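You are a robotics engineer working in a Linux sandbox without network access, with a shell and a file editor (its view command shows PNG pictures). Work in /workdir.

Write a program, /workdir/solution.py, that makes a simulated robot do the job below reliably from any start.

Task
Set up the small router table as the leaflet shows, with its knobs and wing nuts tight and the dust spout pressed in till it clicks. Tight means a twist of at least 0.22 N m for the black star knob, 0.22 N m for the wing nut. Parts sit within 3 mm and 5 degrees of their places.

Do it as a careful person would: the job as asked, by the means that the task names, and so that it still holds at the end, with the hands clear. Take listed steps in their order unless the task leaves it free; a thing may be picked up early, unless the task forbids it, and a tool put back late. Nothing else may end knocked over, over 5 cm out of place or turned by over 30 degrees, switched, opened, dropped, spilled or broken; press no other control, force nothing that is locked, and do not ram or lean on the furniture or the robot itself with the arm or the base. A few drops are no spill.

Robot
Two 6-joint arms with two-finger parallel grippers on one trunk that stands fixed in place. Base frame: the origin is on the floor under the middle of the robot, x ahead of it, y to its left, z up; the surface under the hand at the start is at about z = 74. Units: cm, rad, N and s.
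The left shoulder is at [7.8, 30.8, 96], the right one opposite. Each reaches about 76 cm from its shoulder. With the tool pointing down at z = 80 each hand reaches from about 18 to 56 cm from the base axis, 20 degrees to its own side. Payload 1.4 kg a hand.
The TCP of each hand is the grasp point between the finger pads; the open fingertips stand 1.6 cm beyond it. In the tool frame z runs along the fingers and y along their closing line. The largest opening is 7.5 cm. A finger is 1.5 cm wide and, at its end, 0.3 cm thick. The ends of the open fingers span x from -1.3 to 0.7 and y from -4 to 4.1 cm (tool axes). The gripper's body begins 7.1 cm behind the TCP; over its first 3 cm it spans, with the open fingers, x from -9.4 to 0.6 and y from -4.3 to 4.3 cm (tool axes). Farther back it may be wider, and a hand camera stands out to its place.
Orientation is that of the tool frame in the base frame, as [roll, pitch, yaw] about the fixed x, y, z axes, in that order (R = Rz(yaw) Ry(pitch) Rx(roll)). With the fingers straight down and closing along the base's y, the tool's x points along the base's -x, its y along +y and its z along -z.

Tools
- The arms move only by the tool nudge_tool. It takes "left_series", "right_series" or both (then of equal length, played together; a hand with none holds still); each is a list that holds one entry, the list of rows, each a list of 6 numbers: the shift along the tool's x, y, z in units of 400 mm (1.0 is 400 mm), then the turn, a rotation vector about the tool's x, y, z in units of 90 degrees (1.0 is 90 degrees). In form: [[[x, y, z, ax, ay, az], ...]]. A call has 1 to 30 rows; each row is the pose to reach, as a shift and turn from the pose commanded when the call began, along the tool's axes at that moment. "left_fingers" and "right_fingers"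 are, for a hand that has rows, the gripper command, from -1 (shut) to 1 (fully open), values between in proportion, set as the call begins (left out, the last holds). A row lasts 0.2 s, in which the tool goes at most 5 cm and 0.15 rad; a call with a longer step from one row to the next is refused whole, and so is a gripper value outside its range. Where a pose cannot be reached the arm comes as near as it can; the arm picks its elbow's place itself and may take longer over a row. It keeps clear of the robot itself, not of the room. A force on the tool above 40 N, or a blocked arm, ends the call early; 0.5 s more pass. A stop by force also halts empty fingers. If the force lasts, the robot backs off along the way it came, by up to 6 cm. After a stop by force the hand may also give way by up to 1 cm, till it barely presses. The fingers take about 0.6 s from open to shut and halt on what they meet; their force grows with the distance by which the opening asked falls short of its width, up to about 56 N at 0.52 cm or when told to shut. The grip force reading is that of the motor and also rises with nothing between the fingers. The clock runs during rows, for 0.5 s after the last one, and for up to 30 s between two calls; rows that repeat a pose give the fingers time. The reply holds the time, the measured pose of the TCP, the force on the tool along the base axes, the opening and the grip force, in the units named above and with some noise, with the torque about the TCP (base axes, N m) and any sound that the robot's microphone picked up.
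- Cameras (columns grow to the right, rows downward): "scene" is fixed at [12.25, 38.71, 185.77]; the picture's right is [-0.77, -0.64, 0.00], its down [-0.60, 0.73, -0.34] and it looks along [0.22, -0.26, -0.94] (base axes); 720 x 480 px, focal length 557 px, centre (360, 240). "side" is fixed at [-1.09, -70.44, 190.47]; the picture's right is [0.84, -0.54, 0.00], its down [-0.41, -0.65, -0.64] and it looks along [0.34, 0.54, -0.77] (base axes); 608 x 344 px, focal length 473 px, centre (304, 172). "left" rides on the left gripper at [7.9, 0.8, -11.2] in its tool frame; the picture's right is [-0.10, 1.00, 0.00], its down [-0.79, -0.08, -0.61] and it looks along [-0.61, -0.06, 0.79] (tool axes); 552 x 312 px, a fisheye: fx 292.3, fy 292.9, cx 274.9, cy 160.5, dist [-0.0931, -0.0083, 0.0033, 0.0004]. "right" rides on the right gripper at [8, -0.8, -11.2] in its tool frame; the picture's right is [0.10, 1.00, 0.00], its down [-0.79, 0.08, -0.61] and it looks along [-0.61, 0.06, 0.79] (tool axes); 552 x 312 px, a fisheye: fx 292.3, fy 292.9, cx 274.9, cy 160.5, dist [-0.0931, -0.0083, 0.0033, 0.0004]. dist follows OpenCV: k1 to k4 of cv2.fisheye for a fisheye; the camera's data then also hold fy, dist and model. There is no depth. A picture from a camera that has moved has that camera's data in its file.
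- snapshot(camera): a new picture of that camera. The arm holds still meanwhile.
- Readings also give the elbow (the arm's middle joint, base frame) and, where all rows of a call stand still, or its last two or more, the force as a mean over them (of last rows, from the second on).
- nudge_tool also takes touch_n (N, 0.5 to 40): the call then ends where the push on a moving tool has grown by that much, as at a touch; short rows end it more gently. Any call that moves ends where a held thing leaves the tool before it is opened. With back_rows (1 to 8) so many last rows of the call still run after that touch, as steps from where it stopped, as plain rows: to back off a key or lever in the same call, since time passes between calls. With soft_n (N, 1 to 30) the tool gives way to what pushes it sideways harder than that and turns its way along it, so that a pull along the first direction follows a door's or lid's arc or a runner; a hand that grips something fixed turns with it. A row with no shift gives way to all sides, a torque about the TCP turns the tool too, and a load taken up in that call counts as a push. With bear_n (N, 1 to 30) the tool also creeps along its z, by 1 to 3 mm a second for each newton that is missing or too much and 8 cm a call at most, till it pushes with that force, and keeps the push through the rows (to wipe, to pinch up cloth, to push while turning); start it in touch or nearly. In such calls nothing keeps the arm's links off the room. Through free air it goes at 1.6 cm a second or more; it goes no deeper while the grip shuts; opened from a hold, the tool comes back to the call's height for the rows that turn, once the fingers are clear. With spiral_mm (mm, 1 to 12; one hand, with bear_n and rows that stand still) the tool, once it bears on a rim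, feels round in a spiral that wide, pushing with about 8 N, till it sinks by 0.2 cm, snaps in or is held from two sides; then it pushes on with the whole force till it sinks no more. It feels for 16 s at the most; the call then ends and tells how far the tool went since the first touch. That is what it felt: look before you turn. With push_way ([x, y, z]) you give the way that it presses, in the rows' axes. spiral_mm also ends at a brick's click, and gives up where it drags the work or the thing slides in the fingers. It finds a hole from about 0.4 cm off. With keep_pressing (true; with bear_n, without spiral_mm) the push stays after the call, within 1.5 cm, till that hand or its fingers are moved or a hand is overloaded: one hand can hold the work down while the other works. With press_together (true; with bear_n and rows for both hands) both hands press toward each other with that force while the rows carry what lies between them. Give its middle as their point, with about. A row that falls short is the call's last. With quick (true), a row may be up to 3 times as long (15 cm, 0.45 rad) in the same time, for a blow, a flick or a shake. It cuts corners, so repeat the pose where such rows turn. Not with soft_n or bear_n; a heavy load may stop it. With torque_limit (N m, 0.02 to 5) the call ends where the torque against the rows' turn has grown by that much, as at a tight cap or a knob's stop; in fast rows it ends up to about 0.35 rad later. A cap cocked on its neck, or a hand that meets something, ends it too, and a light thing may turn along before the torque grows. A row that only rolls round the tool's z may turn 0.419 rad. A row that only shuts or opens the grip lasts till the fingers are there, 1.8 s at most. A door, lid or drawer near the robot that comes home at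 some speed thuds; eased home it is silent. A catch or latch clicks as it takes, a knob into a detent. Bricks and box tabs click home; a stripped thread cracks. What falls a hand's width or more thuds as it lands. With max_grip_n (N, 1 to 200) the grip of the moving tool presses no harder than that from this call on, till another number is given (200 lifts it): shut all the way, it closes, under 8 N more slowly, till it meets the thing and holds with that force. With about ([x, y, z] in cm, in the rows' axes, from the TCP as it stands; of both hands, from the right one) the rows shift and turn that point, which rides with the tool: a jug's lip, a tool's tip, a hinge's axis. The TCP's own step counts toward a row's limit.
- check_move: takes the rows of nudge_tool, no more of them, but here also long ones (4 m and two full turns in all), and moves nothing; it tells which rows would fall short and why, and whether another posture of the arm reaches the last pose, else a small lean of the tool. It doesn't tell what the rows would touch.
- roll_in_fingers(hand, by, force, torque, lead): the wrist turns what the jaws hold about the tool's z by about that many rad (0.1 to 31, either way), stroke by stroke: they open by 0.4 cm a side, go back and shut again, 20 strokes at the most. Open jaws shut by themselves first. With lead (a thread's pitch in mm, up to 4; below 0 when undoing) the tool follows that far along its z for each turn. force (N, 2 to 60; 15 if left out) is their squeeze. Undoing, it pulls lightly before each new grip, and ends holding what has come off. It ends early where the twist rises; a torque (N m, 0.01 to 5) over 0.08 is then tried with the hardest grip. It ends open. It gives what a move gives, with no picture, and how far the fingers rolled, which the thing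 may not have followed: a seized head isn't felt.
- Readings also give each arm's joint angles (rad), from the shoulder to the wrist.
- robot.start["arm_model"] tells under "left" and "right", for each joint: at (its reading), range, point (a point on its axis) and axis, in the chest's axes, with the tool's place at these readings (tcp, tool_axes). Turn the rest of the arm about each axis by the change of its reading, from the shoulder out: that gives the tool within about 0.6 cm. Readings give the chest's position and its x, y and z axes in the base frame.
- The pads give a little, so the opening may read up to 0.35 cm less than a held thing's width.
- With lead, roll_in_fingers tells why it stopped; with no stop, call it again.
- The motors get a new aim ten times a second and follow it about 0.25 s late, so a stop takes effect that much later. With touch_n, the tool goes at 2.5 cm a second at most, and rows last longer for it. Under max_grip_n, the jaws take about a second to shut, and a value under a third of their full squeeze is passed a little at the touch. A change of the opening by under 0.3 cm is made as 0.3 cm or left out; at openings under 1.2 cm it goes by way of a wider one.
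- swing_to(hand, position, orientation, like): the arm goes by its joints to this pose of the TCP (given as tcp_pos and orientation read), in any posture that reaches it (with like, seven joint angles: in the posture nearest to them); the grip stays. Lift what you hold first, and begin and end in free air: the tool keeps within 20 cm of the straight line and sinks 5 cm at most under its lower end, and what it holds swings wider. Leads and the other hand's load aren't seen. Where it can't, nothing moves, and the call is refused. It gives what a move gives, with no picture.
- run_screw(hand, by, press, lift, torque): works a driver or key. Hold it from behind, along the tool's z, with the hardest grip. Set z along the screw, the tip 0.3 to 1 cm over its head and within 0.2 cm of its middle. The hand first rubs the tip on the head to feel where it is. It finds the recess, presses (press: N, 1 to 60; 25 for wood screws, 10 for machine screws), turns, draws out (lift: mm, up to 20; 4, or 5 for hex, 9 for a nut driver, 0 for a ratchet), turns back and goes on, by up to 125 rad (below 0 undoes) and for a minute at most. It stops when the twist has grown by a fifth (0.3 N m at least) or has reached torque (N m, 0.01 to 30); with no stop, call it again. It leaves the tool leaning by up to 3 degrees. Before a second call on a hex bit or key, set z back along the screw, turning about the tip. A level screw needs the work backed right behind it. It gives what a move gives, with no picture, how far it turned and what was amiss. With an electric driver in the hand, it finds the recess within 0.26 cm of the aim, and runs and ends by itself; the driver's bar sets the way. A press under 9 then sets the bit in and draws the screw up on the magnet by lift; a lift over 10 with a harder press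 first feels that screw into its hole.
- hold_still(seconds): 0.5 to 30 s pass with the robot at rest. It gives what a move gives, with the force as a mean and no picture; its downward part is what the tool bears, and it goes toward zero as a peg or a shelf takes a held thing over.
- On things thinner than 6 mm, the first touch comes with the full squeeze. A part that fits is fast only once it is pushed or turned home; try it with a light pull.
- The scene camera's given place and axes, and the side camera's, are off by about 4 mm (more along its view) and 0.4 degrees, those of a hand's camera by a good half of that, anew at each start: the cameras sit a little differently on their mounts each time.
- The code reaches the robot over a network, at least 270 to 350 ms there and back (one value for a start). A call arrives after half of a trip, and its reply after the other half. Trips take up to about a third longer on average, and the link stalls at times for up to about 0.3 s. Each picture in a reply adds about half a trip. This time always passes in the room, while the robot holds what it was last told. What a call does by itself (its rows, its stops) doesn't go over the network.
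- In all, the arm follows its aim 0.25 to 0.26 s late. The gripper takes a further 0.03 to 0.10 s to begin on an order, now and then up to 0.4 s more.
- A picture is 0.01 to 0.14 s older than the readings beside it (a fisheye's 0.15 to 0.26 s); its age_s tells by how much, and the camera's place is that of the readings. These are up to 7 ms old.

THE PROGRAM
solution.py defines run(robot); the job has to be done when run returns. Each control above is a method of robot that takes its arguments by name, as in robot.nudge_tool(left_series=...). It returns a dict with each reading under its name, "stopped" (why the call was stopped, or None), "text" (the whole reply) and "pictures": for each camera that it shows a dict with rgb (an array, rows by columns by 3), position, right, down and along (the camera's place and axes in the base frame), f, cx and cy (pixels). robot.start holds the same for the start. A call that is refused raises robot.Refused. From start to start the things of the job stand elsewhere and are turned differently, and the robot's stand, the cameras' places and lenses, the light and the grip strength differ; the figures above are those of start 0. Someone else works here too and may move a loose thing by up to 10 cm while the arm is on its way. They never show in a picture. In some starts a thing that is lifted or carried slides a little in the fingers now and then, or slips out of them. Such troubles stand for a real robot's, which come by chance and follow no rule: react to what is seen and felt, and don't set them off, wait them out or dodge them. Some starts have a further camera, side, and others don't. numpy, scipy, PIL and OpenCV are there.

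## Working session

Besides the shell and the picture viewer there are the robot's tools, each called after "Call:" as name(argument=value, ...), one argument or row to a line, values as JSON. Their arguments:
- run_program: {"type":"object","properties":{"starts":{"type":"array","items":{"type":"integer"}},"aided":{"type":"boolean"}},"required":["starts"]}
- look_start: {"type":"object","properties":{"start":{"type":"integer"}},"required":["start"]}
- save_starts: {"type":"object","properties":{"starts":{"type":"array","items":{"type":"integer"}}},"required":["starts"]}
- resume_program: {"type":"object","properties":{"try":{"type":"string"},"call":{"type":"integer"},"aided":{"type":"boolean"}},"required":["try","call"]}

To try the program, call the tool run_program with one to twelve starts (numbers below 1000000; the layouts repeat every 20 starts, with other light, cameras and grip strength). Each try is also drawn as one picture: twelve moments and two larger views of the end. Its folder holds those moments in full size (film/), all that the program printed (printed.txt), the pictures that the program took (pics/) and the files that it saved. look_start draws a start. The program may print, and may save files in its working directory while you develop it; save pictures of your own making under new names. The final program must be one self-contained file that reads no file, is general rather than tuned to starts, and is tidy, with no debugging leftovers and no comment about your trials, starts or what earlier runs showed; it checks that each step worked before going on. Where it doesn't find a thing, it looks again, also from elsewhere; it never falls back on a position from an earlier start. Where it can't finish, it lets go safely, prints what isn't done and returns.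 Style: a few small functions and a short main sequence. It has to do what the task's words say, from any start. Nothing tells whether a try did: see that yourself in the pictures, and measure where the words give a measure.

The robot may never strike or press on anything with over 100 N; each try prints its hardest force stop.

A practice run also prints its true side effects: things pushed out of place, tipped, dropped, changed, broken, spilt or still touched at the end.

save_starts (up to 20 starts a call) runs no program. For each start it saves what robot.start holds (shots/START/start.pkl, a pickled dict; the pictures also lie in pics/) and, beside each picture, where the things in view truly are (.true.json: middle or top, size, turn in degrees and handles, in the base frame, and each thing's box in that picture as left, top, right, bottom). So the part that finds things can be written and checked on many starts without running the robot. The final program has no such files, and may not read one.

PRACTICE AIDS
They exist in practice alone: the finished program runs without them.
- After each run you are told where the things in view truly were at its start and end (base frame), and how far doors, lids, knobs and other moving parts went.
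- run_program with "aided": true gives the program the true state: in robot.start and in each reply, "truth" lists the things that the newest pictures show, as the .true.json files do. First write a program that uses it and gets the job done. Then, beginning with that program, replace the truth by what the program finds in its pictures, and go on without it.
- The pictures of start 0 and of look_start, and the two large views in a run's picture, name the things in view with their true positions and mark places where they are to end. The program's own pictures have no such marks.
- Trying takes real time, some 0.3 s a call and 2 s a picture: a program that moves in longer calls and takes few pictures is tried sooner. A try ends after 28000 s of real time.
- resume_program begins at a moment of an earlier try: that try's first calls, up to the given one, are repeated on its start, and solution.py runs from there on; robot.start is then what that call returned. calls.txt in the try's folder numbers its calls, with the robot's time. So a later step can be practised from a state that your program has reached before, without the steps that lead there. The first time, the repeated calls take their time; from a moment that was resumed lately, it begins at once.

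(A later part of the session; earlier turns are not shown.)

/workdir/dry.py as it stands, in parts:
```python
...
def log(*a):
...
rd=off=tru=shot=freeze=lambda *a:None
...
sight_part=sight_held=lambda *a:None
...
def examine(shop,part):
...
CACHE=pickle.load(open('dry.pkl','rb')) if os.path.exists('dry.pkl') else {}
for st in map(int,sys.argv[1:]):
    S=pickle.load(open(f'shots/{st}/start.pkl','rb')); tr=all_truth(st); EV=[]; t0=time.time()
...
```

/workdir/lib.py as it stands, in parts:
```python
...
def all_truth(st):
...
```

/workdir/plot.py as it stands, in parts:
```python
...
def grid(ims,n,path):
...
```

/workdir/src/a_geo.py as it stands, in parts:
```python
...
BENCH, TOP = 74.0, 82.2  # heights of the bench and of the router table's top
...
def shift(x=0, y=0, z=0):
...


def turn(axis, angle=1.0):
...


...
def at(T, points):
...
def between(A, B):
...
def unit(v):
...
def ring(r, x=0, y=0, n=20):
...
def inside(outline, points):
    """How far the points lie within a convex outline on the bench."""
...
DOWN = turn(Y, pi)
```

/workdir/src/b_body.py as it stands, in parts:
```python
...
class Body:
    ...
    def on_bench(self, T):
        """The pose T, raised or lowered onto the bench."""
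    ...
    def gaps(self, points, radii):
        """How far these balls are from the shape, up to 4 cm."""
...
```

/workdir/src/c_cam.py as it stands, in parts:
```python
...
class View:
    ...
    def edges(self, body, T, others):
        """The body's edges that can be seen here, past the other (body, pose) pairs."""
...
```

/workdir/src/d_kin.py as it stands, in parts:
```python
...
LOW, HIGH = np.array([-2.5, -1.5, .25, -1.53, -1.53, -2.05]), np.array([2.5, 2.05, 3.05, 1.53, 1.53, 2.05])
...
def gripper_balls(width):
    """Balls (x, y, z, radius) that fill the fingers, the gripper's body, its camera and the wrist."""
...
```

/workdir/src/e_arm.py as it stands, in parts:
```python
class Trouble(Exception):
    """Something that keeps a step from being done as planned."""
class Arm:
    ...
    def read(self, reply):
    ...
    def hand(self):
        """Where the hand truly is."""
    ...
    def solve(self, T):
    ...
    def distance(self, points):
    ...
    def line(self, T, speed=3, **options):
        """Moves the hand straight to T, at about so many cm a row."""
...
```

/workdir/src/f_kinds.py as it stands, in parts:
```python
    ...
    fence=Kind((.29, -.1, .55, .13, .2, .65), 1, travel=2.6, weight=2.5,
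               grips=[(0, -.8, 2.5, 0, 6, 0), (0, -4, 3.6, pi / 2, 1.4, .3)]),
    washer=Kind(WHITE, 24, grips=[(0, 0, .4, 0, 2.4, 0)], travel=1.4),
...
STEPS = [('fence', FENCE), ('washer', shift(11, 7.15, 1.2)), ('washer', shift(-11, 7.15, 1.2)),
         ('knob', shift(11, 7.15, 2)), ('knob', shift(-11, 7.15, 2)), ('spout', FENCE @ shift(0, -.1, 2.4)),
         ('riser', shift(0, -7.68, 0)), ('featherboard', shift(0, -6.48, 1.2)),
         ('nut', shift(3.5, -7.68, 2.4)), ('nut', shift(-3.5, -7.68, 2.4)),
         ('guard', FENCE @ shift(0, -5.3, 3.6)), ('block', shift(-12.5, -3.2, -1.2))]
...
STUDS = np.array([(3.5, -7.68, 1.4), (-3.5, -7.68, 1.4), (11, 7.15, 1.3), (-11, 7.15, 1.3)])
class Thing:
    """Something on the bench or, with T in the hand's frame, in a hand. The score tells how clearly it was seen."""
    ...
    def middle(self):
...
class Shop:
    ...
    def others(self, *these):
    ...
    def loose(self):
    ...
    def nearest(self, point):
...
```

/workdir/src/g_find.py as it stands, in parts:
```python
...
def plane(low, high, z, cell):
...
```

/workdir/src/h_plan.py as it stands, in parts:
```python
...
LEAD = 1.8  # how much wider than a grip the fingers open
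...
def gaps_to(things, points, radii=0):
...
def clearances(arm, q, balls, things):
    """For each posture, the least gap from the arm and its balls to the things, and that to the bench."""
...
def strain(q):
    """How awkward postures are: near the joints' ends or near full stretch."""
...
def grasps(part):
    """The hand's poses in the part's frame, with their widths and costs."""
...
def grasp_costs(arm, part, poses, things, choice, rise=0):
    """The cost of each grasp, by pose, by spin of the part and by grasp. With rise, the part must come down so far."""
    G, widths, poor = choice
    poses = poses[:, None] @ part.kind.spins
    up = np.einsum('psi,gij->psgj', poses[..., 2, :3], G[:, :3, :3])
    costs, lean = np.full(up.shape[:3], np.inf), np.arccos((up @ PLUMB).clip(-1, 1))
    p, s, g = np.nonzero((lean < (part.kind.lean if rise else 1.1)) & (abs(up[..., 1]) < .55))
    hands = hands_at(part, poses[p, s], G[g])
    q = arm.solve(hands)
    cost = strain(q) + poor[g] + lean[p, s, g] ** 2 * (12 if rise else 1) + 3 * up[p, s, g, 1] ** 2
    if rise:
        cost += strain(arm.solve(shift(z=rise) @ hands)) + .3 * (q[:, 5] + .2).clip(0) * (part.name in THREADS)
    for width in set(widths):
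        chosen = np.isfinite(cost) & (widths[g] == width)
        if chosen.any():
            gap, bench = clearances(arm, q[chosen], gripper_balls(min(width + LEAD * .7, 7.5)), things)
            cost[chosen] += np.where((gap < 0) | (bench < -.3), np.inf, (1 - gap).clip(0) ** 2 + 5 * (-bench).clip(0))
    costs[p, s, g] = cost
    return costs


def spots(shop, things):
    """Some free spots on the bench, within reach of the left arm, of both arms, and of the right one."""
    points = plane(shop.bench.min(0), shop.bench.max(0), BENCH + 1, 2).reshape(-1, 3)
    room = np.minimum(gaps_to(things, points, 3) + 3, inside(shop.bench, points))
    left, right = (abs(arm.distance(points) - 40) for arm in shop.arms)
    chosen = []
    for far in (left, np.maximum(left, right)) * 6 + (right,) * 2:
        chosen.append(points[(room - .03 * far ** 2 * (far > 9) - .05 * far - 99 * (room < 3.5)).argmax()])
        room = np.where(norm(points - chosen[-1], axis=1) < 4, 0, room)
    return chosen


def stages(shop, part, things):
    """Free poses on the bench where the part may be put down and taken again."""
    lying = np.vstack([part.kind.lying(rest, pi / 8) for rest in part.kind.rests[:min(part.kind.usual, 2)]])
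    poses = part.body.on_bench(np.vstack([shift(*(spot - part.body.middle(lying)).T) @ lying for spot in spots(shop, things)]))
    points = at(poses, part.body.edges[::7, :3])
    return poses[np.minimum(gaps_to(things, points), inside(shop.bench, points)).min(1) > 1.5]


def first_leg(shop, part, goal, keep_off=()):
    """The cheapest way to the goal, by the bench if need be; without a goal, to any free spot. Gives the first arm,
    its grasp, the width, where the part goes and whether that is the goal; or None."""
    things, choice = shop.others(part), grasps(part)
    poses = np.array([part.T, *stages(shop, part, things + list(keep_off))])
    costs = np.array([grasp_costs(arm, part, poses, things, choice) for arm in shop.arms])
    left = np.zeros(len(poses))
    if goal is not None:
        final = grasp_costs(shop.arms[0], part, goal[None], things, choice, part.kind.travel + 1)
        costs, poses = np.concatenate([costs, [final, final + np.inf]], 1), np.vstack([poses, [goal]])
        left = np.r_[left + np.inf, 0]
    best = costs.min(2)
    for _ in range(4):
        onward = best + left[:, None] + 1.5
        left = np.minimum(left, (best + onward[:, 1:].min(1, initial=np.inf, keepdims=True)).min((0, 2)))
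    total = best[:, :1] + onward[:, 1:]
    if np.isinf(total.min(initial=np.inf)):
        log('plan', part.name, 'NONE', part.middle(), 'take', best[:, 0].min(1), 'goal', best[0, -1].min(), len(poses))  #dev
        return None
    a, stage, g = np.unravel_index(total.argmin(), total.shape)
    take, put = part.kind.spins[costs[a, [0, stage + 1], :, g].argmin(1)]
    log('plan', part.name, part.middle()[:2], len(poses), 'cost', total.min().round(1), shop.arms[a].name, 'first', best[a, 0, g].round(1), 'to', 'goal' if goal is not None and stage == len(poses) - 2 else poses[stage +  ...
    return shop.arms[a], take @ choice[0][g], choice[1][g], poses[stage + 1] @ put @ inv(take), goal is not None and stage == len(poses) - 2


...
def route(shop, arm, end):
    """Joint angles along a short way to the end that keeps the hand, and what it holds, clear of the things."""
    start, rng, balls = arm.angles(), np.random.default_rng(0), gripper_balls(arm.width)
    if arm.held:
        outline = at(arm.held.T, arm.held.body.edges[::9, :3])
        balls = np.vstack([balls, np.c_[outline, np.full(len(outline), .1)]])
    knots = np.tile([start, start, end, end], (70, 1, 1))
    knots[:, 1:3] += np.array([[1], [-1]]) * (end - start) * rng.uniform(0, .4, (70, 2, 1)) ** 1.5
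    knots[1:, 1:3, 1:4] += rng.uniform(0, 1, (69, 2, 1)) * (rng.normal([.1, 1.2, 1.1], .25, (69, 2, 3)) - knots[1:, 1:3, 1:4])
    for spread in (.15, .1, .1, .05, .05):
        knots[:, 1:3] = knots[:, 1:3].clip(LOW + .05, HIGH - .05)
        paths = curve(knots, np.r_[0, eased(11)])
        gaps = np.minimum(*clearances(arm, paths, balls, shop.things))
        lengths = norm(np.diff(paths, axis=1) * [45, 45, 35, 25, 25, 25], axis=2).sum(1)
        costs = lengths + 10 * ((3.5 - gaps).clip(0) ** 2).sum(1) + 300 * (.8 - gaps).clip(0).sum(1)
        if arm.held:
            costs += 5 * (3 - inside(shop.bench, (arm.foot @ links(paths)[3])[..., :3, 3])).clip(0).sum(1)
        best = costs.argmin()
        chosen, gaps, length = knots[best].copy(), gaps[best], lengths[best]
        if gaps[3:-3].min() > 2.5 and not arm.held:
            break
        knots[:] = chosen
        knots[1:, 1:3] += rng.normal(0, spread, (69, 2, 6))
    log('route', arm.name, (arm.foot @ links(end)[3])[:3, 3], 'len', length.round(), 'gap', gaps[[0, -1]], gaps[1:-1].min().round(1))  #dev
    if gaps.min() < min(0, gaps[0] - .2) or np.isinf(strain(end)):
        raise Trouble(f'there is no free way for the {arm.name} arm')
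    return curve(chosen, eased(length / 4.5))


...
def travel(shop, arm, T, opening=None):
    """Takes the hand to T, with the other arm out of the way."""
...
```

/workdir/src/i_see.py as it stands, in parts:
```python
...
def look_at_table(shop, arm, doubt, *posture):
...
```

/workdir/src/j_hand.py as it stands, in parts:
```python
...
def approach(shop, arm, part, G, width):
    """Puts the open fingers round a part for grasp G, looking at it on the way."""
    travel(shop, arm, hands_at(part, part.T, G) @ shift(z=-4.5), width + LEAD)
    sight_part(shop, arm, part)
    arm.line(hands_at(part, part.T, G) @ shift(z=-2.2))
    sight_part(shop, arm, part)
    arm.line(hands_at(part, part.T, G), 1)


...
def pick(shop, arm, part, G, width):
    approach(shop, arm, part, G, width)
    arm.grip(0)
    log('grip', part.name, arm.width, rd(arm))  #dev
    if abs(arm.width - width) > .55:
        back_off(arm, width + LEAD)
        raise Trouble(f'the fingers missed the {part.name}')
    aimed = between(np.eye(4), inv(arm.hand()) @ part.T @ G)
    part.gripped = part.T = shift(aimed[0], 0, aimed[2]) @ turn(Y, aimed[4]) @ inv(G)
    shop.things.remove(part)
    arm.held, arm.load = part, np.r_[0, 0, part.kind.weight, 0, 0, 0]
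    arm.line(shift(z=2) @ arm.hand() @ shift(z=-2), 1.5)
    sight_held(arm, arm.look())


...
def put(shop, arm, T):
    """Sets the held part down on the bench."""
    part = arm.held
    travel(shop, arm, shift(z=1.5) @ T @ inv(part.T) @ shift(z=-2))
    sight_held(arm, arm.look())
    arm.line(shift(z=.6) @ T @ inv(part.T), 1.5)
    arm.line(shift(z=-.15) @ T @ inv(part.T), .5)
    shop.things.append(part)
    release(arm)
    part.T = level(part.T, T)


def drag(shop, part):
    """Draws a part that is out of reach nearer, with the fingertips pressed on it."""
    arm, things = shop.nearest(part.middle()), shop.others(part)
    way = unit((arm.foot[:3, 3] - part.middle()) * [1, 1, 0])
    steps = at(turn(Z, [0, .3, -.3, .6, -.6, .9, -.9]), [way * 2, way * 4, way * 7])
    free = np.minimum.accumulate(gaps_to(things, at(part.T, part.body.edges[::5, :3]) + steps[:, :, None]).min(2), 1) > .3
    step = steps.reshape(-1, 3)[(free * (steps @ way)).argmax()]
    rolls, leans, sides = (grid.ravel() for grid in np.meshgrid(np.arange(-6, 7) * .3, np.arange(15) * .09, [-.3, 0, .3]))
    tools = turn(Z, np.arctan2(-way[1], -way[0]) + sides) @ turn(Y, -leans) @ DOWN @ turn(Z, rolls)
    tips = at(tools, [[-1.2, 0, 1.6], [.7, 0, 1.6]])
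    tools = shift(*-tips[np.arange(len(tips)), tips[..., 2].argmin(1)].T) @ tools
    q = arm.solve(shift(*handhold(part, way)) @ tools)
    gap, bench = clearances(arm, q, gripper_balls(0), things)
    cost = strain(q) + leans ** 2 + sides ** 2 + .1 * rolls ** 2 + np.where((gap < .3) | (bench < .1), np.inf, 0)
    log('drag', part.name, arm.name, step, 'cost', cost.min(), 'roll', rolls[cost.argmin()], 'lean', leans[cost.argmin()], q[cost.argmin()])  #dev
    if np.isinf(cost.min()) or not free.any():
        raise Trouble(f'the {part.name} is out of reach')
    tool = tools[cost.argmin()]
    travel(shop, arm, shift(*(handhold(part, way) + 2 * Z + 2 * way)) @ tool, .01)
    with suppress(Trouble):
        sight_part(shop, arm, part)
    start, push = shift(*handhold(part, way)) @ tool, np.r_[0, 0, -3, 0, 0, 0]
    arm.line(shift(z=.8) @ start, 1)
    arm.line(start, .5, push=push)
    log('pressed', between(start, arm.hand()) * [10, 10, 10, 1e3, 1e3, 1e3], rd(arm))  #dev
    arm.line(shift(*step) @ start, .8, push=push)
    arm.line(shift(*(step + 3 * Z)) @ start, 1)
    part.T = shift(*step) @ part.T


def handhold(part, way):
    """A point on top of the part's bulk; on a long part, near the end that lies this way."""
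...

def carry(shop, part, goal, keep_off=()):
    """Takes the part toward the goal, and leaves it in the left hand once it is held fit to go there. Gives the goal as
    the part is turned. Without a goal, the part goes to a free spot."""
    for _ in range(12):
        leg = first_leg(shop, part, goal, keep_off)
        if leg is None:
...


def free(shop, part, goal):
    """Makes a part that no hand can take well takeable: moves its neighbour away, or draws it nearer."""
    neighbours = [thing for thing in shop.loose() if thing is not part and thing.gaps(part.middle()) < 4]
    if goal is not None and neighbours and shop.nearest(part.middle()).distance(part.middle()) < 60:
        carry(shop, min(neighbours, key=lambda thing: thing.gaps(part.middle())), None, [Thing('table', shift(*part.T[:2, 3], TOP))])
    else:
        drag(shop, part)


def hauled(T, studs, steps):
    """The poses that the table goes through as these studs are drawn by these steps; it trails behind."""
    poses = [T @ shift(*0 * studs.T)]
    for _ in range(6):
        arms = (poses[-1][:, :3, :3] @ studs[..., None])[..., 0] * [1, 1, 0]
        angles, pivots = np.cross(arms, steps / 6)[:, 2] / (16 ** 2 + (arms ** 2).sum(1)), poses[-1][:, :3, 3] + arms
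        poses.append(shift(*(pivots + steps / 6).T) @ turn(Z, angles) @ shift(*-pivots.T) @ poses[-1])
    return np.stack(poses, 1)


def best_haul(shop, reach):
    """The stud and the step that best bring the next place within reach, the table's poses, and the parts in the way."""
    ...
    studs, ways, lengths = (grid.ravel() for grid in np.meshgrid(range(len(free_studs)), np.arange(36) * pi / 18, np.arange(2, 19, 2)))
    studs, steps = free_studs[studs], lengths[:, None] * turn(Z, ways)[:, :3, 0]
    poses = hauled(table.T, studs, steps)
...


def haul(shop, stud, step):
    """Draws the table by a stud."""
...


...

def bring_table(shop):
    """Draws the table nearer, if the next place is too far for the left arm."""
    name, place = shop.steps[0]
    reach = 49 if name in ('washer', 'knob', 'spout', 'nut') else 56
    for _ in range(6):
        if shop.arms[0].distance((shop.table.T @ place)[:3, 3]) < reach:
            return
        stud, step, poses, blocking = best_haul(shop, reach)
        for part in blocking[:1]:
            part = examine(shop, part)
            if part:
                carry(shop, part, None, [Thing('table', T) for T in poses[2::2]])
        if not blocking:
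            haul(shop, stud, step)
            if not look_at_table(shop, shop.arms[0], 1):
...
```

```bash
cd /workdir; export OMP_NUM_THREADS=1 OPENBLAS_NUM_THREADS=1; python3 - <<'E'
s=open('src/h_plan.py').read()
s=s.replace('''    cost = strain(q) + poor[g] + lean[p, s, g] ** 2 * (12 if rise else 1) + 3 * up[p, s, g, 1] ** 2
    if rise:
        cost += strain(arm.solve(shift(z=rise) @ hands)) + .3 * (q[:, 5] + .2).clip(0) * (part.name in THREADS)
''','''    cost = strain(q) + poor[g] + lean[p, s, g] ** 2 * (12 if rise else 1) + 3 * up[p, s, g, 1] ** 2
    cost += strain(arm.solve(shift(z=rise) @ hands @ shift(z=-4))) + strain(arm.solve(shift(z=rise + 2) @ hands @ shift(z=-1)))
    cost += .3 * (q[:, 5] + .2).clip(0) * (rise and part.name in THREADS)
''').replace("choice, part.kind.travel + 1)","choice, part.kind.travel)")
s=s.replace("    if gaps.min() < min(0, gaps[0] - .2) or np.isinf(strain(end)):","    if gaps.min() < min(0, gaps[0] - .2) or np.minimum(end - LOW, HIGH - end).min() < -.03:")
open('src/h_plan.py','w').write(s)
s=open('src/j_hand.py').read()
s=s.replace("free_studs[studs]","free_studs[studs.astype(int)]").replace("shift(z=-4.5), width","shift(z=-4), width")
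s=s.replace("shift(z=2) @ arm.hand() @ shift(z=-2), 1.5","shift(z=2) @ arm.hand() @ shift(z=-1), 1.5").replace("shift(z=1.5) @ T @ inv(part.T) @ shift(z=-2)","shift(z=2) @ T @ inv(part.T) @ shift(z=-1)")
open('src/j_hand.py','w').write(s)
E
for s in 13 15 19 2; do V=1 python3 dry.py $s | tail -7; done; V=2 python3 dry.py 1 | tail -4;  V=1 python3 dry.py 6 | tail -32 | cut -c1-170
```

```text
   plan fence NONE [63.8 60.4 76.4] take [0.45  inf] goal 0.3846666741574008 2
   drag fence left [-3.54 -1.86  0.  ] cost 0.3974298601212721 roll 0.0 lean 0.63 [ 0.49  1.22  0.74  0.55 -0.    0.01]
   plan fence NONE [60.26 58.54 76.4 ] take [0.2 inf] goal 0.3846666741574008 2
   drag fence left [-1.77 -0.93  0.  ] cost 0.23644278430630764 roll 0.3 lean 0.44999999999999996 [ 0.46  1.22  0.67  0.79 -0.01  0.28]
13 fenc! DRAG fenc! DRAG TROUBLE the fence is out of reach 1s
   plan fence NONE [43.  53.1 76.4] take [ 0. inf] goal 2.090165463539551e-05 7
   drag fence left [-2.62 -3.03  0.  ] cost 0.0 roll 0.0 lean 0.0 [ 0.56  0.9   1.28  0.96 -0.01  0.01]
   plan fence NONE [40.38 50.07 76.4 ] take [ 0. inf] goal 2.090165463539551e-05 7
   drag fence left [-1.73 -1.01  0.  ] cost 0.0 roll 0.0 lean 0.0 [ 0.53  0.76  1.54  0.84 -0.01  0.01]
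15 fenc! DRAG fenc! DRAG TROUBLE the fence is out of reach 1s
   plan fence NONE [58.79 53.19 76.4 ] take [inf inf] goal 2.0901654630066435e-05 2
   drag fence left [-1.06 -1.7   0.  ] cost 0.03405872096599215 roll 0.0 lean 0.18 [ 0.4   1.23  0.73  1.   -0.01 -0.01]
   plan fence NONE [57.73 51.49 76.4 ] take [2.62  inf] goal 2.0901654630066435e-05 2
   drag fence left [-0.55 -1.92  0.  ] cost 0.0081 roll 0.0 lean 0.09 [ 0.38  1.21  0.77  1.07 -0.01 -0.01]
   plan fence NONE [57.19 49.56 76.4 ] take [inf inf] goal 2.0901654630066435e-05 2
   drag fence left [-1.87 -0.71  0.  ] cost 0.0081 roll 0.0 lean 0.09 [ 0.35  1.13  0.93  0.99 -0.01 -0.01]
19 fenc! DRAG fenc! DRAG fenc! DRAG fenc! DRAG TROUBLE the fence is out of reach 1s
   plan fence [37.6 41.8] 14 cost 1.5 left first 0.0 to goal 0.0 lean 10.0 10.0
   plan washer [22.3 -4.4] 16 cost 2.2 left first 0.0 to goal 0.7 lean 10.0 10.0
   plan washer NONE [51.4 10.4 74.4] take [inf inf] goal 0.7320192326431801 16
   drag washer left [-1.82  6.76  0.  ] cost 0.11339999999999999 roll 0.8999999999999999 lean 0.18 [-0.49  1.03  1.15  0.78 -0.01  0.82]
   plan washer NONE [49.58 17.16 74.4 ] take [inf inf] goal 0.7320192326431801 16
   drag washer left [-1.5   3.71  0.  ] cost inf roll -1.7999999999999998 lean 0.0 [-0.22  0.94  1.34  0.86  0.   -1.43]
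2 fencl2 washl2 wash! DRAG wash! DRAG TROUBLE the washer is out of reach 4s
   route left [35.31 34.74 86.85] len 105.0 gap [3.31 1.25] 1.6
   peck block 0 [-0.  0.  6. -0.  0.  0.] None None
   press 0 [ 0.   0.  -0.5  0.  -0.   0. ] None
1 fencl2 washl2 washl4 washl2 knobl2 knobr3 knobl2 spoul8 spour4 spoul2 risel2 featl2 nutr6 nutl4 nutl2 nutr6 nutl4 nutl2 guarl3 blocl2 32s
   plan fence [48.2 40.6] 2 cost 1.5 left first 0.0 to goal 0.0 lean 10.0 10.0
   plan washer [ 34.4 -17.8] 16 cost 2.6 left first 0.0 to goal 1.1 lean 21.0 21.0
   plan washer [ 52.6 -32.5] 16 cost 3.7 right first 0.0 to [ 35. -13.] 0.0 lean 10.0 10.0
   plan washer [ 35. -13.] 16 cost 2.2 left first 0.0 to goal 0.7 lean 10.0 10.0
   plan knob [ 44.9 -10.8] 43 cost 1.9 left first 0.0 to goal 0.4 lean 21.0 21.0
   plan knob [ 42.3 -23.1] 43 cost 3.0 right first 0.0 to [ 35. -13.] 0.0 lean 10.0 10.0
   plan knob [ 35. -13.] 43 cost 1.5 left first 0.0 to goal 0.0 lean 10.0 10.0
   plan spout NONE [72.5 42.9 75.9] take [inf inf] goal 2.0901654624737364e-05 176
   drag spout left [-6.87 -1.33  0.  ] cost 0.7417775718364823 roll -0.8999999999999999 lean 0.8099999999999999 [ 0.27  1.31  0.72  0.31  0.06 -0.84]
   plan spout [65.63 41.57] 176 cost 7.5 left first 1.6 to [43.   40.41] 0.0 lean 31.0 9.0
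   plan spout [43. 43.] 176 cost 4.4 left first 0.6 to [45. 39.] 0.8 lean 33.0 62.0
   plan spout [45. 39.] 176 cost 1.5 left first 0.0 to goal 0.0 lean 10.0 10.0
   plan riser [44.6 52.9] 69 cost 10.3 left first 0.5 to goal 8.3 lean 52.0 52.0
   plan featherboard NONE [65.6 58.3 74.6] take [inf inf] goal 3.8397828063695862 125
   drag featherboard left [-6.32 -3.    0.  ] cost 0.5714633797030901 roll -0.6 lean 0.72 [ 0.48  1.33  0.68  0.4   0.02 -0.57]
   plan featherboard NONE [59.28 55.3  74.6 ] take [inf inf] goal 3.8397828063695862 125
   drag featherboard left [-6.32 -3.    0.  ] cost 0.23849999999999996 roll -0.6 lean 0.44999999999999996 [ 0.48  1.23  0.76  0.69  0.01 -0.56]
   plan featherboard [52.95 52.29] 125 cost 5.5 left first 0.2 to goal 3.8 lean 36.0 36.0Traceback (most recent call last):
  File "/workdir/dry.py", line 37, in <module>
    while shop.steps: fit(shop); shop.steps.pop(0)
                      ~~~^^^^^^
  File "/workdir/src/k_job.py", line 116, in fit
    bring_table(shop)
    ~~~~~~~~~~~^^^^^^
  File "/workdir/src/j_hand.py", line 194, in bring_table
    stud, step, poses, blocking = best_haul(shop, reach)
                                  ~~~~~~~~~^^^^^^^^^^^^^
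  File "/workdir/src/j_hand.py", line 147, in best_haul
    best = cost.argmin()
ValueError: attempt to get argmin of an empty sequence
```

```bash
cd /workdir; export OMP_NUM_THREADS=1 OPENBLAS_NUM_THREADS=1; python3 - <<'E'
s=open('src/h_plan.py').read()
i=s.index('def spots'); j=s.index('def first_leg')
s=s[:i]+'''def stages(shop, part, things):
    """Free poses on the bench where the part may be put down: in reach of the left arm, of both arms, and of the right one."""
    lying = np.vstack([part.kind.lying(rest, pi / 8) for rest in part.kind.rests[:min(part.kind.usual, 2)]])
    spots = plane(shop.bench.min(0), shop.bench.max(0), BENCH + 1, 2.5).reshape(-1, 3)
    spots = spots[(gaps_to(things, spots) > 2.5) & (inside(shop.bench, spots) > 3.5) & (spots[:, 0] < 62)]
    poses = part.body.on_bench(shift(*np.moveaxis(spots[:, None] - part.body.middle(lying), -1, 0)) @ lying)
    points = at(poses, part.body.edges[::len(part.body.edges) // 30, :3])
    room = np.minimum(gaps_to(things, points), inside(shop.bench, points) - 1).min(2)
    left, right = ((abs(arm.distance(spots) - 40) - 6).clip(0) for arm in shop.arms)
    chosen = [np.zeros((0, 4, 4))]
    for far in (left, np.maximum(left, right)) * 6 + (right,) * 2:
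        best = (room.max(1) - .04 * far ** 2 - 99 * (room.max(1) < 1.5)).argmax()
        chosen.append(poses[best][room[best] > 1.5])
        room[norm(spots - spots[best], axis=1) < 4] = 0
    return np.vstack(chosen)


'''+s[j:]
open('src/h_plan.py','w').write(s)
s=open('src/f_kinds.py').read()
s=s.replace("(0, -4, 3.6, pi / 2, 1.4, .3)])","(0, -4, 4.45, pi / 2, 1.4, .6), *((x, -4, 3.3, pi / 2, 1.4, 1.5) for x in (-5, 5))])")
open('src/f_kinds.py','w').write(s)
s=open('src/j_hand.py').read()
i=s.index('def drag'); j=s.index('def carry')
s=s[:i]+'''def handhold(part, step):
    """A point on top of the part's bulk; on a long part, near the end that leads in this step."""
    bulk = max(part.body.corners, key=lambda corners: ConvexHull(corners).volume)
    columns = at(part.T, bulk.mean(0)) + np.arange(17)[:, None, None] * unit(step) + np.arange(5, -1, -.05)[:, None] * Z
    hits = part.gaps(columns) < 0
    column = max(hits.any(1).argmin() - 3, 0)
    return columns[column, hits[column].argmax()]


def best_drag(shop, arm, part):
    """A step along the bench that makes the part easier to take, and the hand's pose for it, from its fingertips."""
    things, outline = shop.others(part), at(part.T, part.body.edges[::5, :3])
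    steps = at(turn(Z, np.arange(16) * pi / 8), np.outer([1.5, 3, 5, 7], X))
    room = np.minimum(gaps_to(things, outline + steps[:, :, None]), inside(shop.bench, outline + steps[:, :, None])).min(2)
    steps = steps[np.minimum.accumulate(room, 1) > min(.5, gaps_to(things, outline).min())]
    costs = grasp_costs(arm, part, shift(*steps.T) @ part.T, things, grasps(part)).min((1, 2)).clip(0, 5)
    costs += .3 * (arm.distance(part.middle() + steps) - 52).clip(0) + .05 * norm(steps, axis=1)
    rolls, leans, sides = (grid.ravel() for grid in np.meshgrid(np.arange(-6, 7) * .3, np.arange(-1, 15) * .09, np.arange(-3, 4) * .25))
    tools = turn(Z, np.arctan2(*(part.middle() - arm.foot[:3, 3])[1::-1]) + sides) @ turn(Y, -leans) @ DOWN @ turn(Z, rolls)
    tips = at(tools, [[-1.2, 0, 1.6], [.7, 0, 1.6]])
    tools = shift(*-tips[np.arange(len(tips)), tips[..., 2].argmin(1)].T) @ tools
    for step in steps[costs.argsort()[:20]]:
        q = arm.solve(shift(*(handhold(part, step) + np.array([0 * step, step, 2 * Z])).T)[:, None] @ tools)
        gap, bench = clearances(arm, q, gripper_balls(0), things)
        cost = (strain(q) + np.where((gap < .2) | (bench < .1), np.inf, (1 - gap).clip(0))).sum(0) + leans ** 2 + sides ** 2 + .1 * rolls ** 2
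        if np.isfinite(cost.min()):
            log('drag', part.name, arm.name, step, 'cost', cost.min().round(1), 'roll lean side', np.array([rolls, leans, sides])[:, cost.argmin()], q[0, cost.argmin()])  #dev
            return step, tools[cost.argmin()]
    raise Trouble(f'the {part.name} is out of reach')


def drag(shop, part):
    """Draws a part along the bench, with the fingertips pressed on it."""
    arm, push = shop.nearest(part.middle()), np.r_[0, 0, -3, 0, 0, 0]
    step, tool = best_drag(shop, arm, part)
    travel(shop, arm, shift(*(handhold(part, step) + 2 * Z)) @ tool, .01)
    with suppress(Trouble):
        sight_part(shop, arm, part)
    start = shift(*handhold(part, step)) @ tool
    arm.line(shift(z=.8) @ start, 1)
    arm.line(start, .5, push=push)
    log('pressed', between(start, arm.hand()) * [10, 10, 10, 1e3, 1e3, 1e3], rd(arm))  #dev
    arm.line(shift(*step) @ start, .8, push=push)
    arm.line(shift(*(step + 2 * Z)) @ start, 1)
    part.T = shift(*step) @ part.T


'''+s[j:]
i=s.index('def free'); j=s.index('def hauled')
s=s[:i]+'''def free(shop, part, goal):
    """Makes a part that no hand can take well takeable: moves a neighbour that is in the way, or drags the part."""
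    arm, choice = shop.nearest(part.middle()), grasps(part)
    neighbours = [thing for thing in shop.loose() if thing is not part and goal is not None and thing.gaps(part.middle()) < 4]
    if np.isinf(grasp_costs(arm, part, part.T[None], shop.others(part), choice).min()):
        for thing in neighbours:
            if np.isfinite(grasp_costs(arm, part, part.T[None], shop.others(part, thing), choice).min()):
                return stow(shop, thing, [Thing('guard', shift(*part.middle()) @ T) for T in turn(Z, np.arange(6))])
    drag(shop, part)


def stow(shop, part, keep_off):
    part = examine(shop, part)
    if part:
        carry(shop, part, None, keep_off)


'''+s[j:]
i=s.index('def best_haul'); j=s.index('def haul(')
s=s[:i]+'''def best_haul(shop):
    """How to draw the table so that the next places come within the left arm's reach: the stud, its step, the table's
    poses and the parts in the way. None if there is no need, or no way."""
    arm, table, done = shop.arms[0], shop.table, len(STEPS) - len(shop.steps)
    reach = np.array([dict(fence=56, guard=56, block=56).get(name, 49) for name, _ in shop.steps])
    places, soon = [place[:3, 3] for _, place in shop.steps], 4 if done else 1
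    if done > 6 or (arm.distance(at(table.T, places)) < reach)[:soon].all():
        return None
    studs = STUDS[[True, True, done < 2, done < 3]]
    k, ways, lengths = (grid.ravel() for grid in np.meshgrid(np.arange(len(studs)), np.arange(36) * pi / 18, np.arange(0, 19, 2)))
    studs, steps = studs[k], lengths[:, None] * turn(Z, ways)[:, :3, 0]
    poses = hauled(table.T, studs, steps)
    rim, beyond = at(poses, table.body.edges[:216:4, :3] - 7.6 * Z), (arm.distance(at(poses[:, -1], places)) - reach + 2).clip(0)
    cost = lengths / 4 + 3 * beyond[:, :soon].sum(1) + .5 * beyond.sum(1) + (arm.distance(at(table.T, studs)) - 52).clip(0)
    cost += (1 - inside(shop.bench, rim[:, -1]).min(1)).clip(0) ** 3 / 4 + 20 * poses[:, -1, 0, 0] ** 2
    blocking = {}
    for thing in shop.others(table):
        gaps = thing.gaps(rim).min(2)
        blocking[thing] = gaps.min(1) < np.minimum(2, gaps[:, 0] - .1)
        cost += blocking[thing] * (5 if thing in shop.loose() else 999)
    best = cost.argmin()
    log('haul', studs[best], steps[best], 'cost', cost[best].round(1), 'far', beyond[best].round(), 'yaw', np.degrees(between(table.T, poses[best, -1])[5]).round(), 'edge', inside(shop.bench, rim[best, -1]).min().round(1), [t.name for t in blocking if blocking[t][best]])  #dev
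    if lengths[best]:
        return studs[best], steps[best], poses[best], [thing for thing in shop.loose() if blocking[thing][best]]


'''+s[j:]
i=s.index('def bring_table')
s=s[:i]+'''def bring_table(shop):
    """Draws the table nearer if need be, after clearing its way."""
    for _ in range(6):
        plan = best_haul(shop)
        if plan is None:
            return
        stud, step, poses, blocking = plan
        if blocking:
            stow(shop, blocking[0], [Thing('table', T @ shift(x, y)) for T in poses[2::2] for x, y in ring(2, n=4)])
            continue
        haul(shop, stud, step)
        if not look_at_table(shop, shop.arms[0], 1):
            raise Trouble('the table is not where it should be')
'''
open('src/j_hand.py','w').write(s)
E
(python3 dry.py $(seq 0 9) > /tmp/o1 2>&1 &  python3 dry.py $(seq 10 19) > /tmp/o2 2>&1; wait); cat /tmp/o1 /tmp/o2
```

```text
0 fencl2 HAUL[-8.  6.]y-4e1 washl3 washr4 washl2 knobr3 knobl2 knobr3 knobl2 spoul4 spoul2 risel2 featl2 nutl6 nutl4 TROUBLE there is no free way for the left arm 24s
1 fencl2 washl2 washl4 washl2 knobl2 knobr3 knobl2 spoul8 spour4 spoul2 risel2 featl2 nutr6 nutl4 nutl2 nutr6 nutl4 nutl2 guarl3 blocl2 37s
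2 fencl2 washl2 wash! DRAG washl3 knobl2 knobl2 spoul5 spoul2 risel2 featl3 featl2 nutl4 TROUBLE there is no free way for the left arm 22s
3 fencl2 HAUL[-5.  9.]y-8e-1 washl2 washl3 knobl2 knobr3 knobl2 spoul5 TROUBLE there is no free way for the left arm 12s
4 fencl2 HAUL[-9.  8.]y-4e0['washer'] washl2 HAUL[-9.  8.]y-4e0 washl2 washr4 washl2 knobl2 knobr3 knobl2 spoul4 spoul2 risel2 featl2 nutr6 nutl2 nutr6 nutl4 nutl2 guarr5 guarl3 bloc! DRAG bloc! DRAG bloc! DRAG bloc! DRAG bloc! DRAG bloc! DRAG bloc! DRAG bloc! DRAG bloc! DRAG bloc! DRAG bloc! DRAG bloc! DRAG TROUBLE the block did not get where it should 60s
5 fencl2 HAUL[-4.  7.]y-6e-1['nut'] nutl2 HAUL[-4.  7.]y-6e-1 washl3 washl3 knobl2 knobr3 knobl2 spoul8 spoul4 spoul2 risel2 featl2 nutl4 nutl2 nut! DRAG nut! DRAG nut! DRAG nut! DRAG nut! DRAG nut! DRAG nut! DRAG nut! DRAG nut! DRAG nut! DRAG nut! DRAG nut! DRAG TROUBLE the nut did not get where it should 48s
6 fencl2 washl3 washr4 washl2 HAUL[-8.  3.]y-1e1 knobl2 knobr3 knobl2 spou! DRAG spoul6 spour4 spoul2 risel2 feat! DRAG feat! DRAG featl2 nutr4 nutl2 nut! TROUBLE the nut is out of reach 39s
7 fencl2 HAUL[-6.  5.]y-3e2 washl2 washl3 knobl2 knobl2 spoul4 spoul2 risel2 featl3 nutl6 nutr4 nutl2 nutr4 nutl2 guarl3 bloc! DRAG bloc! DRAG bloc! DRAG bloc! DRAG bloc! DRAG bloc! DRAG bloc! DRAG bloc! DRAG bloc! DRAG bloc! DRAG bloc! DRAG bloc! DRAG TROUBLE the block did not get where it should 51s
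8 fencl2 HAUL[-4.  7.]y1e0 wash! DRAG washr4 washl2 washr4 washl2 knobl2 knobl2 spoul4 TROUBLE there is no free way for the left arm 15s
9 fencl2 HAUL[-3.  3.]y-2e6 washl2 washl2 knobl2 knobr3 knobl2 spoul4 spoul2 risel2 featl2 nutl4 TROUBLE there is no free way for the left arm 22s
10 fencl2 HAUL[-8.  0.]y-6e1 washl3 washl2 knobl2 knobr3 knobl2 spou! DRAG spoul7 spoul4 spoul2 risel2 feat! DRAG featl4 featl2 nutr4 nutl2 nut! DRAG nutr7 nutl4 nutl2 guarr5 guarl3 blocl4 46s
11 fencl2 washl2 washl3 knobl2 knobr3 knobl2 spou! DRAG spou! DRAG spoul7 spoul4 spoul2 risel2 feat! DRAG feat! DRAG featl2 nutr4 nutl2 nutr4 nutl2 guarl3 bloc! DRAG bloc! DRAG bloc! DRAG blocl3 43s
12 fencl2 washl2 washl2 knobl2 knobl2 spoul7 spoul4 spoul2 risel2 featl2 nutr4 TROUBLE there is no free way for the right arm 22s
13 fenc! DRAG fenc! DRAG fenc! DRAG fenc! DRAG fenc! DRAG fenc! DRAG fenc! DRAG fenc! DRAG fenc! DRAG fenc! DRAG fenc! DRAG fenc! DRAG TROUBLE the fence did not get where it should 8s
14 fencl2 HAUL[-5.  3.]y-8e2 washr4 washl2 washr4 washl2 knobl2 knobl2 spou! DRAG spoul7 spour4 spoul2 risel3 featl3 nutl4 nutl2 nutr4 nutl2 guarr6 guarl3 blocl2 42s
15 fencl3 HAUL[-6.  0.]y-4e3 washl2 washr4 washl2 knobr3 knobl2 knobr3 knobl2 spou! DRAG spoul6 spour4 spoul2 risel2 feat! DRAG featl4 featl2 nutr6 nutr4 nutl2 nutl4 nutl2 guarr5 guarl3 bloc! DRAG bloc! DRAG bloc! DRAG bloc! DRAG bloc! DRAG bloc! DRAG bloc! DRAG bloc! DRAG bloc! DRAG bloc! DRAG bloc! DRAG bloc! DRAG TROUBLE the block did not get where it should 67s
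16 fencl2 HAUL[-2.  6.]y2e6 washl2 washl2 knobl2 knobr3 knobl2 spoul6 spoul4 spoul2 risel4 featl2 nutl4 TROUBLE there is no free way for the left arm 26s
17 fencl3 HAUL[-9.  8.]y-4e-2['washer'] washr2 HAUL[-9.  8.]y-4e-2 HAUL[0. 4.]y4e-2 washl2 washr4 washl2 knobl2 LIMIT LIMIT knobr3 knobl2 spoul6 spour4 spoul2 risel2 feat! DRAG featl4 featl2 nutr5 nutl2 nutr6 nutl4 nutl2 guarr5 guarl3 bloc! DRAG bloc! DRAG bloc! DRAG bloc! DRAG bloc! DRAG bloc! DRAG bloc! DRAG bloc! DRAG bloc! DRAG bloc! DRAG bloc! DRAG bloc! DRAG TROUBLE the block did not get where it should 61s
18 fencl2 washl2 washl2 knobl2 knobl2 spoul6 spoul4 TROUBLE there is no free way for the left arm 16s
19 fencl9 fencl4 HAUL[-6.  2.]y1e2['riser'] risel2 HAUL[-6.  2.]y1e2 washl3 wash! DRAG washr4 washl2 knobl2 knobl3 LIMIT spoul4 spoul2 risel2 featl2 nutl6 nutl4 nutl2 nut! DRAG nut! DRAG nut! DRAG nut! blocr2 nutr7 nutr4 nutl2 guarr6 guarl3 bloc! DRAG bloc! DRAG bloc! DRAG bloc! DRAG bloc! DRAG bloc! DRAG bloc! DRAG bloc! DRAG bloc! DRAG bloc! DRAG bloc! DRAG bloc! DRAG TROUBLE the block did not get where it should 72s
```

```bash
cd /workdir; export OMP_NUM_THREADS=1 OPENBLAS_NUM_THREADS=1; (V=2 python3 dry.py 3 | tail -5 | cut -c1-170;  V=2 python3 dry.py 9 | tail -5| cut -c1-170; V=1 python3 dry.py 13 | head -6| cut -c1-170 ) > /tmp/o1 & (V=1 python3 dry.py 7 | grep -m4 block| cut -c1-170; V=1 python3 dry.py 5 | grep -A7 -m1 "nut NONE"| cut -c1-170 ) > /tmp/o2; wait; cat /tmp/o1 /tmp/o2; python3 - <<'E'
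exec(open('lib.py').read())
for st in range(20):
    t=all_truth(st); print(st,[(x['centre'][:2],x['yaw'],x['tilt']) for x in t['block']+t['fence']+t['guard']])
E
```

```text
   screw 2.44 6.51 [ 0.  0. -0.  0. -0. -0.] None
   route left [38.18 49.3  83.04] len 54.0 gap [2.75 3.28] 3.1
   plan spout [39.8 50.4] 224 cost 4.8 left first 1.0 to [41.5  2. ] 0.8 lean 35.0 62.0
   route left [42.39 48.18 79.99] len 60.0 gap [ 3.21 -0.27] -0.1
3 fencl2 HAUL[-5.  9.]y-8e-1 washl2 washl3 knobl2 knobr3 knobl2 spoul5 TROUBLE there is no free way for the left arm 12s
   route right [31.74 -9.5  80.54] len 97.0 gap [4. 4.] 3.8
   plan nut [32.9  -8.51] 338 cost 4.3 left first 0.6 to [33.5 -5.5] 0.7 lean 54.0 36.0
   route right [ 10.66 -56.94 101.97] len 97.0 gap [4. 4.] 3.5
   route left [33.21 -4.29 78.27] len 123.0 gap [ 4.   -1.24] -0.7
9 fencl2 HAUL[-3.  3.]y-2e6 washl2 washl2 knobl2 knobr3 knobl2 spoul4 spoul2 risel2 featl2 nutl4 TROUBLE there is no free way for the left arm 20s
   plan fence NONE [63.8 60.4 76.4] take [0.45  inf] goal 0.3846666741574008 4
   drag fence left [-2.77 -1.15  0.  ] cost 0.4 roll lean side [0.3  0.63 0.  ] [ 0.46  1.21  0.77  0.53 -0.01  0.29]
   plan fence NONE [61.03 59.25 76.4 ] take [0.29  inf] goal 0.3846666741574008 4
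   drag fence left [-0.57  1.39  0.  ] cost 0.4 roll lean side [0.3  0.63 0.  ] [0.61 1.26 0.76 0.49 0.07 0.4 ]
   plan fence NONE [60.45 60.64 76.4 ] take [0.29  inf] goal 0.3846666741574008 4
   drag fence left [-0.  -1.5  0. ] cost 0.2 roll lean side [-0.3   0.36  0.  ] [ 0.33  1.24  0.72  0.83 -0.07 -0.46]
   plan block NONE [ 63.9 -21.1  75.8] take [ inf 0.23] goal 0.285537668367785 450
   drag block right [-7.  0.  0.] cost 0.2 roll lean side [0.6  0.45 0.  ] [ 0.09  1.18  0.78  0.73 -0.02  0.55]
   plan block NONE [ 56.9 -21.1  75.8] take [ inf 0.01] goal 0.285537668367785 450
   drag block right [-1.06 -1.06  0.  ] cost 0.1 roll lean side [0.   0.27 0.  ] [ 0.17  1.07  0.95  0.85 -0.    0.  ]
   plan nut NONE [ 72.11 -11.51  74.7 ] take [inf inf] goal 0.10433025614141055 338
   drag nut right [-7.  0.  0.] cost 1.0 roll lean side [-0.6   0.9   0.25] [ 0.26  1.31  0.84  0.11 -0.2  -0.76]
   plan nut NONE [ 65.11 -11.51  74.7 ] take [inf inf] goal 0.10433025614141055 338
   drag nut right [-1.06 -1.06  0.  ] cost 0.6 roll lean side [0.   0.63 0.  ] [ 0.29  1.22  0.83  0.46 -0.01 -0.01]
   plan nut NONE [ 64.05 -12.57  74.7 ] take [inf inf] goal 0.10433025614141055 338
   drag nut right [0.  1.5 0. ] cost 0.5 roll lean side [-0.3   0.63  0.  ] [ 0.31  1.14  1.    0.37  0.01 -0.28]
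   plan nut NONE [ 64.05 -11.07  74.7 ] take [inf inf] goal 0.10433025614141055 338
   drag nut right [-0.  -1.5  0. ] cost 0.6 roll lean side [-0.3   0.63  0.  ] [ 0.33  1.16  0.96  0.39  0.01 -0.28]
0 [([37.9, -12.8], -45.0, 0), ([43.1, 36.5], 0.0, 0), ([55.1, -30.9], 141.0, 21)]
1 [([36.1, -15.1], 18.0, 0), ([48.1, 49.9], -4.0, 0), ([37.5, -5.2], 0.0, 21)]
2 [([29.1, -7.9], -37.0, 0), ([37.6, 41.8], 1.0, 0), ([53.3, -17.9], -151.0, 7)]
3 [([60.9, -26.9], 64.0, 0), ([48.8, 40.9], 2.0, 0), ([48.4, -14.7], 61.0, 21)]
4 [([45.1, -14.0], 114.0, 0), ([48.6, 41.9], -5.0, 0), ([37.5, -27.2], -175.0, 21)]
5 [([64.0, -16.7], -139.0, 90), ([52.7, 44.1], 16.0, 0), ([49.0, -24.0], 162.0, 21)]
6 [([64.4, -18.9], -38.0, 46), ([48.2, 40.6], -174.0, 0), ([39.8, -34.1], 66.0, 21)]
7 [([63.9, -21.1], -20.0, 0), ([49.1, 47.2], -1.0, 0), ([39.8, -21.1], -126.0, 21)]
8 [([49.8, -9.9], 164.0, 0), ([50.3, 42.9], 10.0, 0), ([42.3, -25.7], -104.0, 21)]
9 [([42.3, -11.2], -16.0, 0), ([42.9, 46.6], 0.0, 0), ([37.9, -19.2], -109.0, 21)]
10 [([37.8, -21.4], -125.0, 0), ([48.6, 51.9], 0.0, 0), ([47.8, -4.5], 51.0, 21)]
11 [([63.1, 9.5], -171.0, 0), ([50.1, 58.3], 7.0, 0), ([44.7, -3.2], 122.0, 21)]
12 [([55.1, -12.3], -21.0, 0), ([42.1, 57.0], -7.0, 0), ([43.3, -8.2], -101.0, 21)]
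13 [([45.1, 1.5], -111.0, 0), ([63.8, 60.4], 90.0, 0), ([44.4, -10.7], -128.0, 21)]
14 [([42.5, -4.7], 66.0, 0), ([49.0, 53.5], -6.0, 0), ([69.4, -4.6], -147.0, 21)]
15 [([63.6, -11.2], -61.0, 0), ([43.0, 53.1], 87.0, 0), ([36.4, -8.5], 84.0, 21)]
16 [([60.9, -4.4], -17.0, 0), ([44.5, 47.4], 0.0, 0), ([28.2, 8.6], -76.0, 21)]
17 [([72.4, -22.7], -175.0, 0), ([52.9, 37.8], -2.0, 0), ([54.5, -14.9], -20.0, 21)]
18 [([61.8, -15.3], 21.0, 0), ([38.1, 46.6], 3.0, 0), ([53.5, -5.8], -158.0, 7)]
19 [([54.8, -21.7], 53.0, 0), ([65.2, 56.0], 177.0, 0), ([65.8, -2.4], -162.0, 21)]
```

```bash
cd /workdir; export OMP_NUM_THREADS=1 OPENBLAS_NUM_THREADS=1; python3 - <<'E'
s=open('src/h_plan.py').read()
s=s.replace('''            gap, bench = clearances(arm, q[chosen], gripper_balls(min(width + LEAD * .7, 7.5)), things)
''','''            balls = gripper_balls(min(width + LEAD * .7, 7.5))
            gap, bench = clearances(arm, q[chosen], np.vstack([balls, balls[24:] - [0, 0, 4, 0]]), things)
''')
s=s.replace("def first_leg(shop, part, goal, keep_off=()):","def first_leg(shop, part, goal, keep_off=(), ignored=()):").replace("things, choice = shop.others(part), grasps(part)","things, choice = shop.others(part, *ignored), grasps(part)")
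s=s.replace("        return None\n    a, stage","        globals()['DBG'] = poses, best, left  #dev\n        return None\n    a, stage")
open('src/h_plan.py','w').write(s)
s=open('src/j_hand.py').read()
i=s.index('def free'); j=s.index('def stow')
s=s[:i]+'''def free(shop, part, goal):
    """For a part with no way to its goal: moves a neighbour that is in the way, or else drags the part."""
    near = sorted(set(shop.loose()) - {part}, key=lambda thing: part.gaps(thing.middle(), 20))[:3 * (goal is not None)]
    for count, neighbour in enumerate(near, 1):
        leg = first_leg(shop, part, goal, ignored=near[:count])
        if leg:
            return stow(shop, neighbour, [Thing(part.name, shift(x, y) @ T) for T in (part.T, leg[3]) for x, y in ring(4, n=6)])
    drag(shop, part)


'''+s[j:]
s=s.replace("things, grasps(part)).min((1, 2)).clip(0, 5)\n    costs += .3 * (arm.distance(part.middle() + steps) - 52).clip(0)","things, grasps(part)).min((1, 2)).clip(0, 5)\n    costs += .3 * (arm.distance(part.middle() + steps) - 46).clip(0)")
open('src/j_hand.py','w').write(s)
E
cat > /tmp/d.py <<'E'
import sys; sys.argv=['x']
exec(open('dry.py').read())
src=open('dry.py').read(); body=src[src.index('for st in map'):].replace('map(int,sys.argv[1:])','[7]')
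def free(*a): raise Trouble('x')
exec(body)
poses,best,left=DBG
for xy in np.unique(np.round(Thing('block',0).body.middle(poses)[:,:2]),axis=0):
    m=norm(Thing('block',0).body.middle(poses)[:,:2]-xy,axis=1)<1
    print(xy,m.sum(),[np.isfinite(best[a][m]).sum() for a in (0,1)],left[m].min(), np.isfinite(best[1][m]+best[1][0]).sum())
print(np.flatnonzero(np.isfinite(best[1,0])),np.flatnonzero(np.isfinite(best[0,-1])),best.shape)
E
python3 /tmp/d.py
```

```text
7 fencl2 HAUL[-6.  5.]y-3e2 washl2 washl3 knobl2 knobl2 spoul4 spoul2 risel2 featl3 nutl6 nutr4 nutl2 nutr4 nutl2 guarl3 bloc! TROUBLE x 38s
[ 38. -12.] 32 [np.int64(424), np.int64(734)] inf 96
[38. -7.] 32 [np.int64(559), np.int64(711)] inf 91
[38. -6.] 32 [np.int64(559), np.int64(711)] inf 91
[38. -2.] 32 [np.int64(540), np.int64(654)] inf 80
[38. -1.] 32 [np.int64(540), np.int64(654)] inf 80
[38.  4.] 32 [np.int64(480), np.int64(552)] inf 55
[38. 51.] 32 [np.int64(418), np.int64(0)] inf 0
[38. 56.] 32 [np.int64(520), np.int64(0)] inf 0
[ 40. -22.] 32 [np.int64(99), np.int64(746)] inf 98
[40. 41.] 1 [np.int64(12), np.int64(0)] 0.0 0
[43. -7.] 32 [np.int64(429), np.int64(658)] inf 78
[43. -6.] 32 [np.int64(429), np.int64(658)] inf 78
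[43. -2.] 32 [np.int64(481), np.int64(593)] inf 64
[43. -1.] 32 [np.int64(481), np.int64(593)] inf 64
[43.  4.] 32 [np.int64(399), np.int64(456)] inf 41
[43. 51.] 32 [np.int64(330), np.int64(0)] inf 0
[43. 56.] 32 [np.int64(450), np.int64(0)] inf 0
[ 46. -22.] 32 [np.int64(57), np.int64(705)] inf 89
[48.  1.] 32 [np.int64(343), np.int64(401)] inf 32
[ 64. -21.] 1 [np.int64(0), np.int64(17)] inf 17
[ 24  25  26  27  40  41  42  43  44  45  94  95  96  97  98  99 100] [25 26 27 28 29 30 31 32 33 34 35 36] (2, 450, 140)
```

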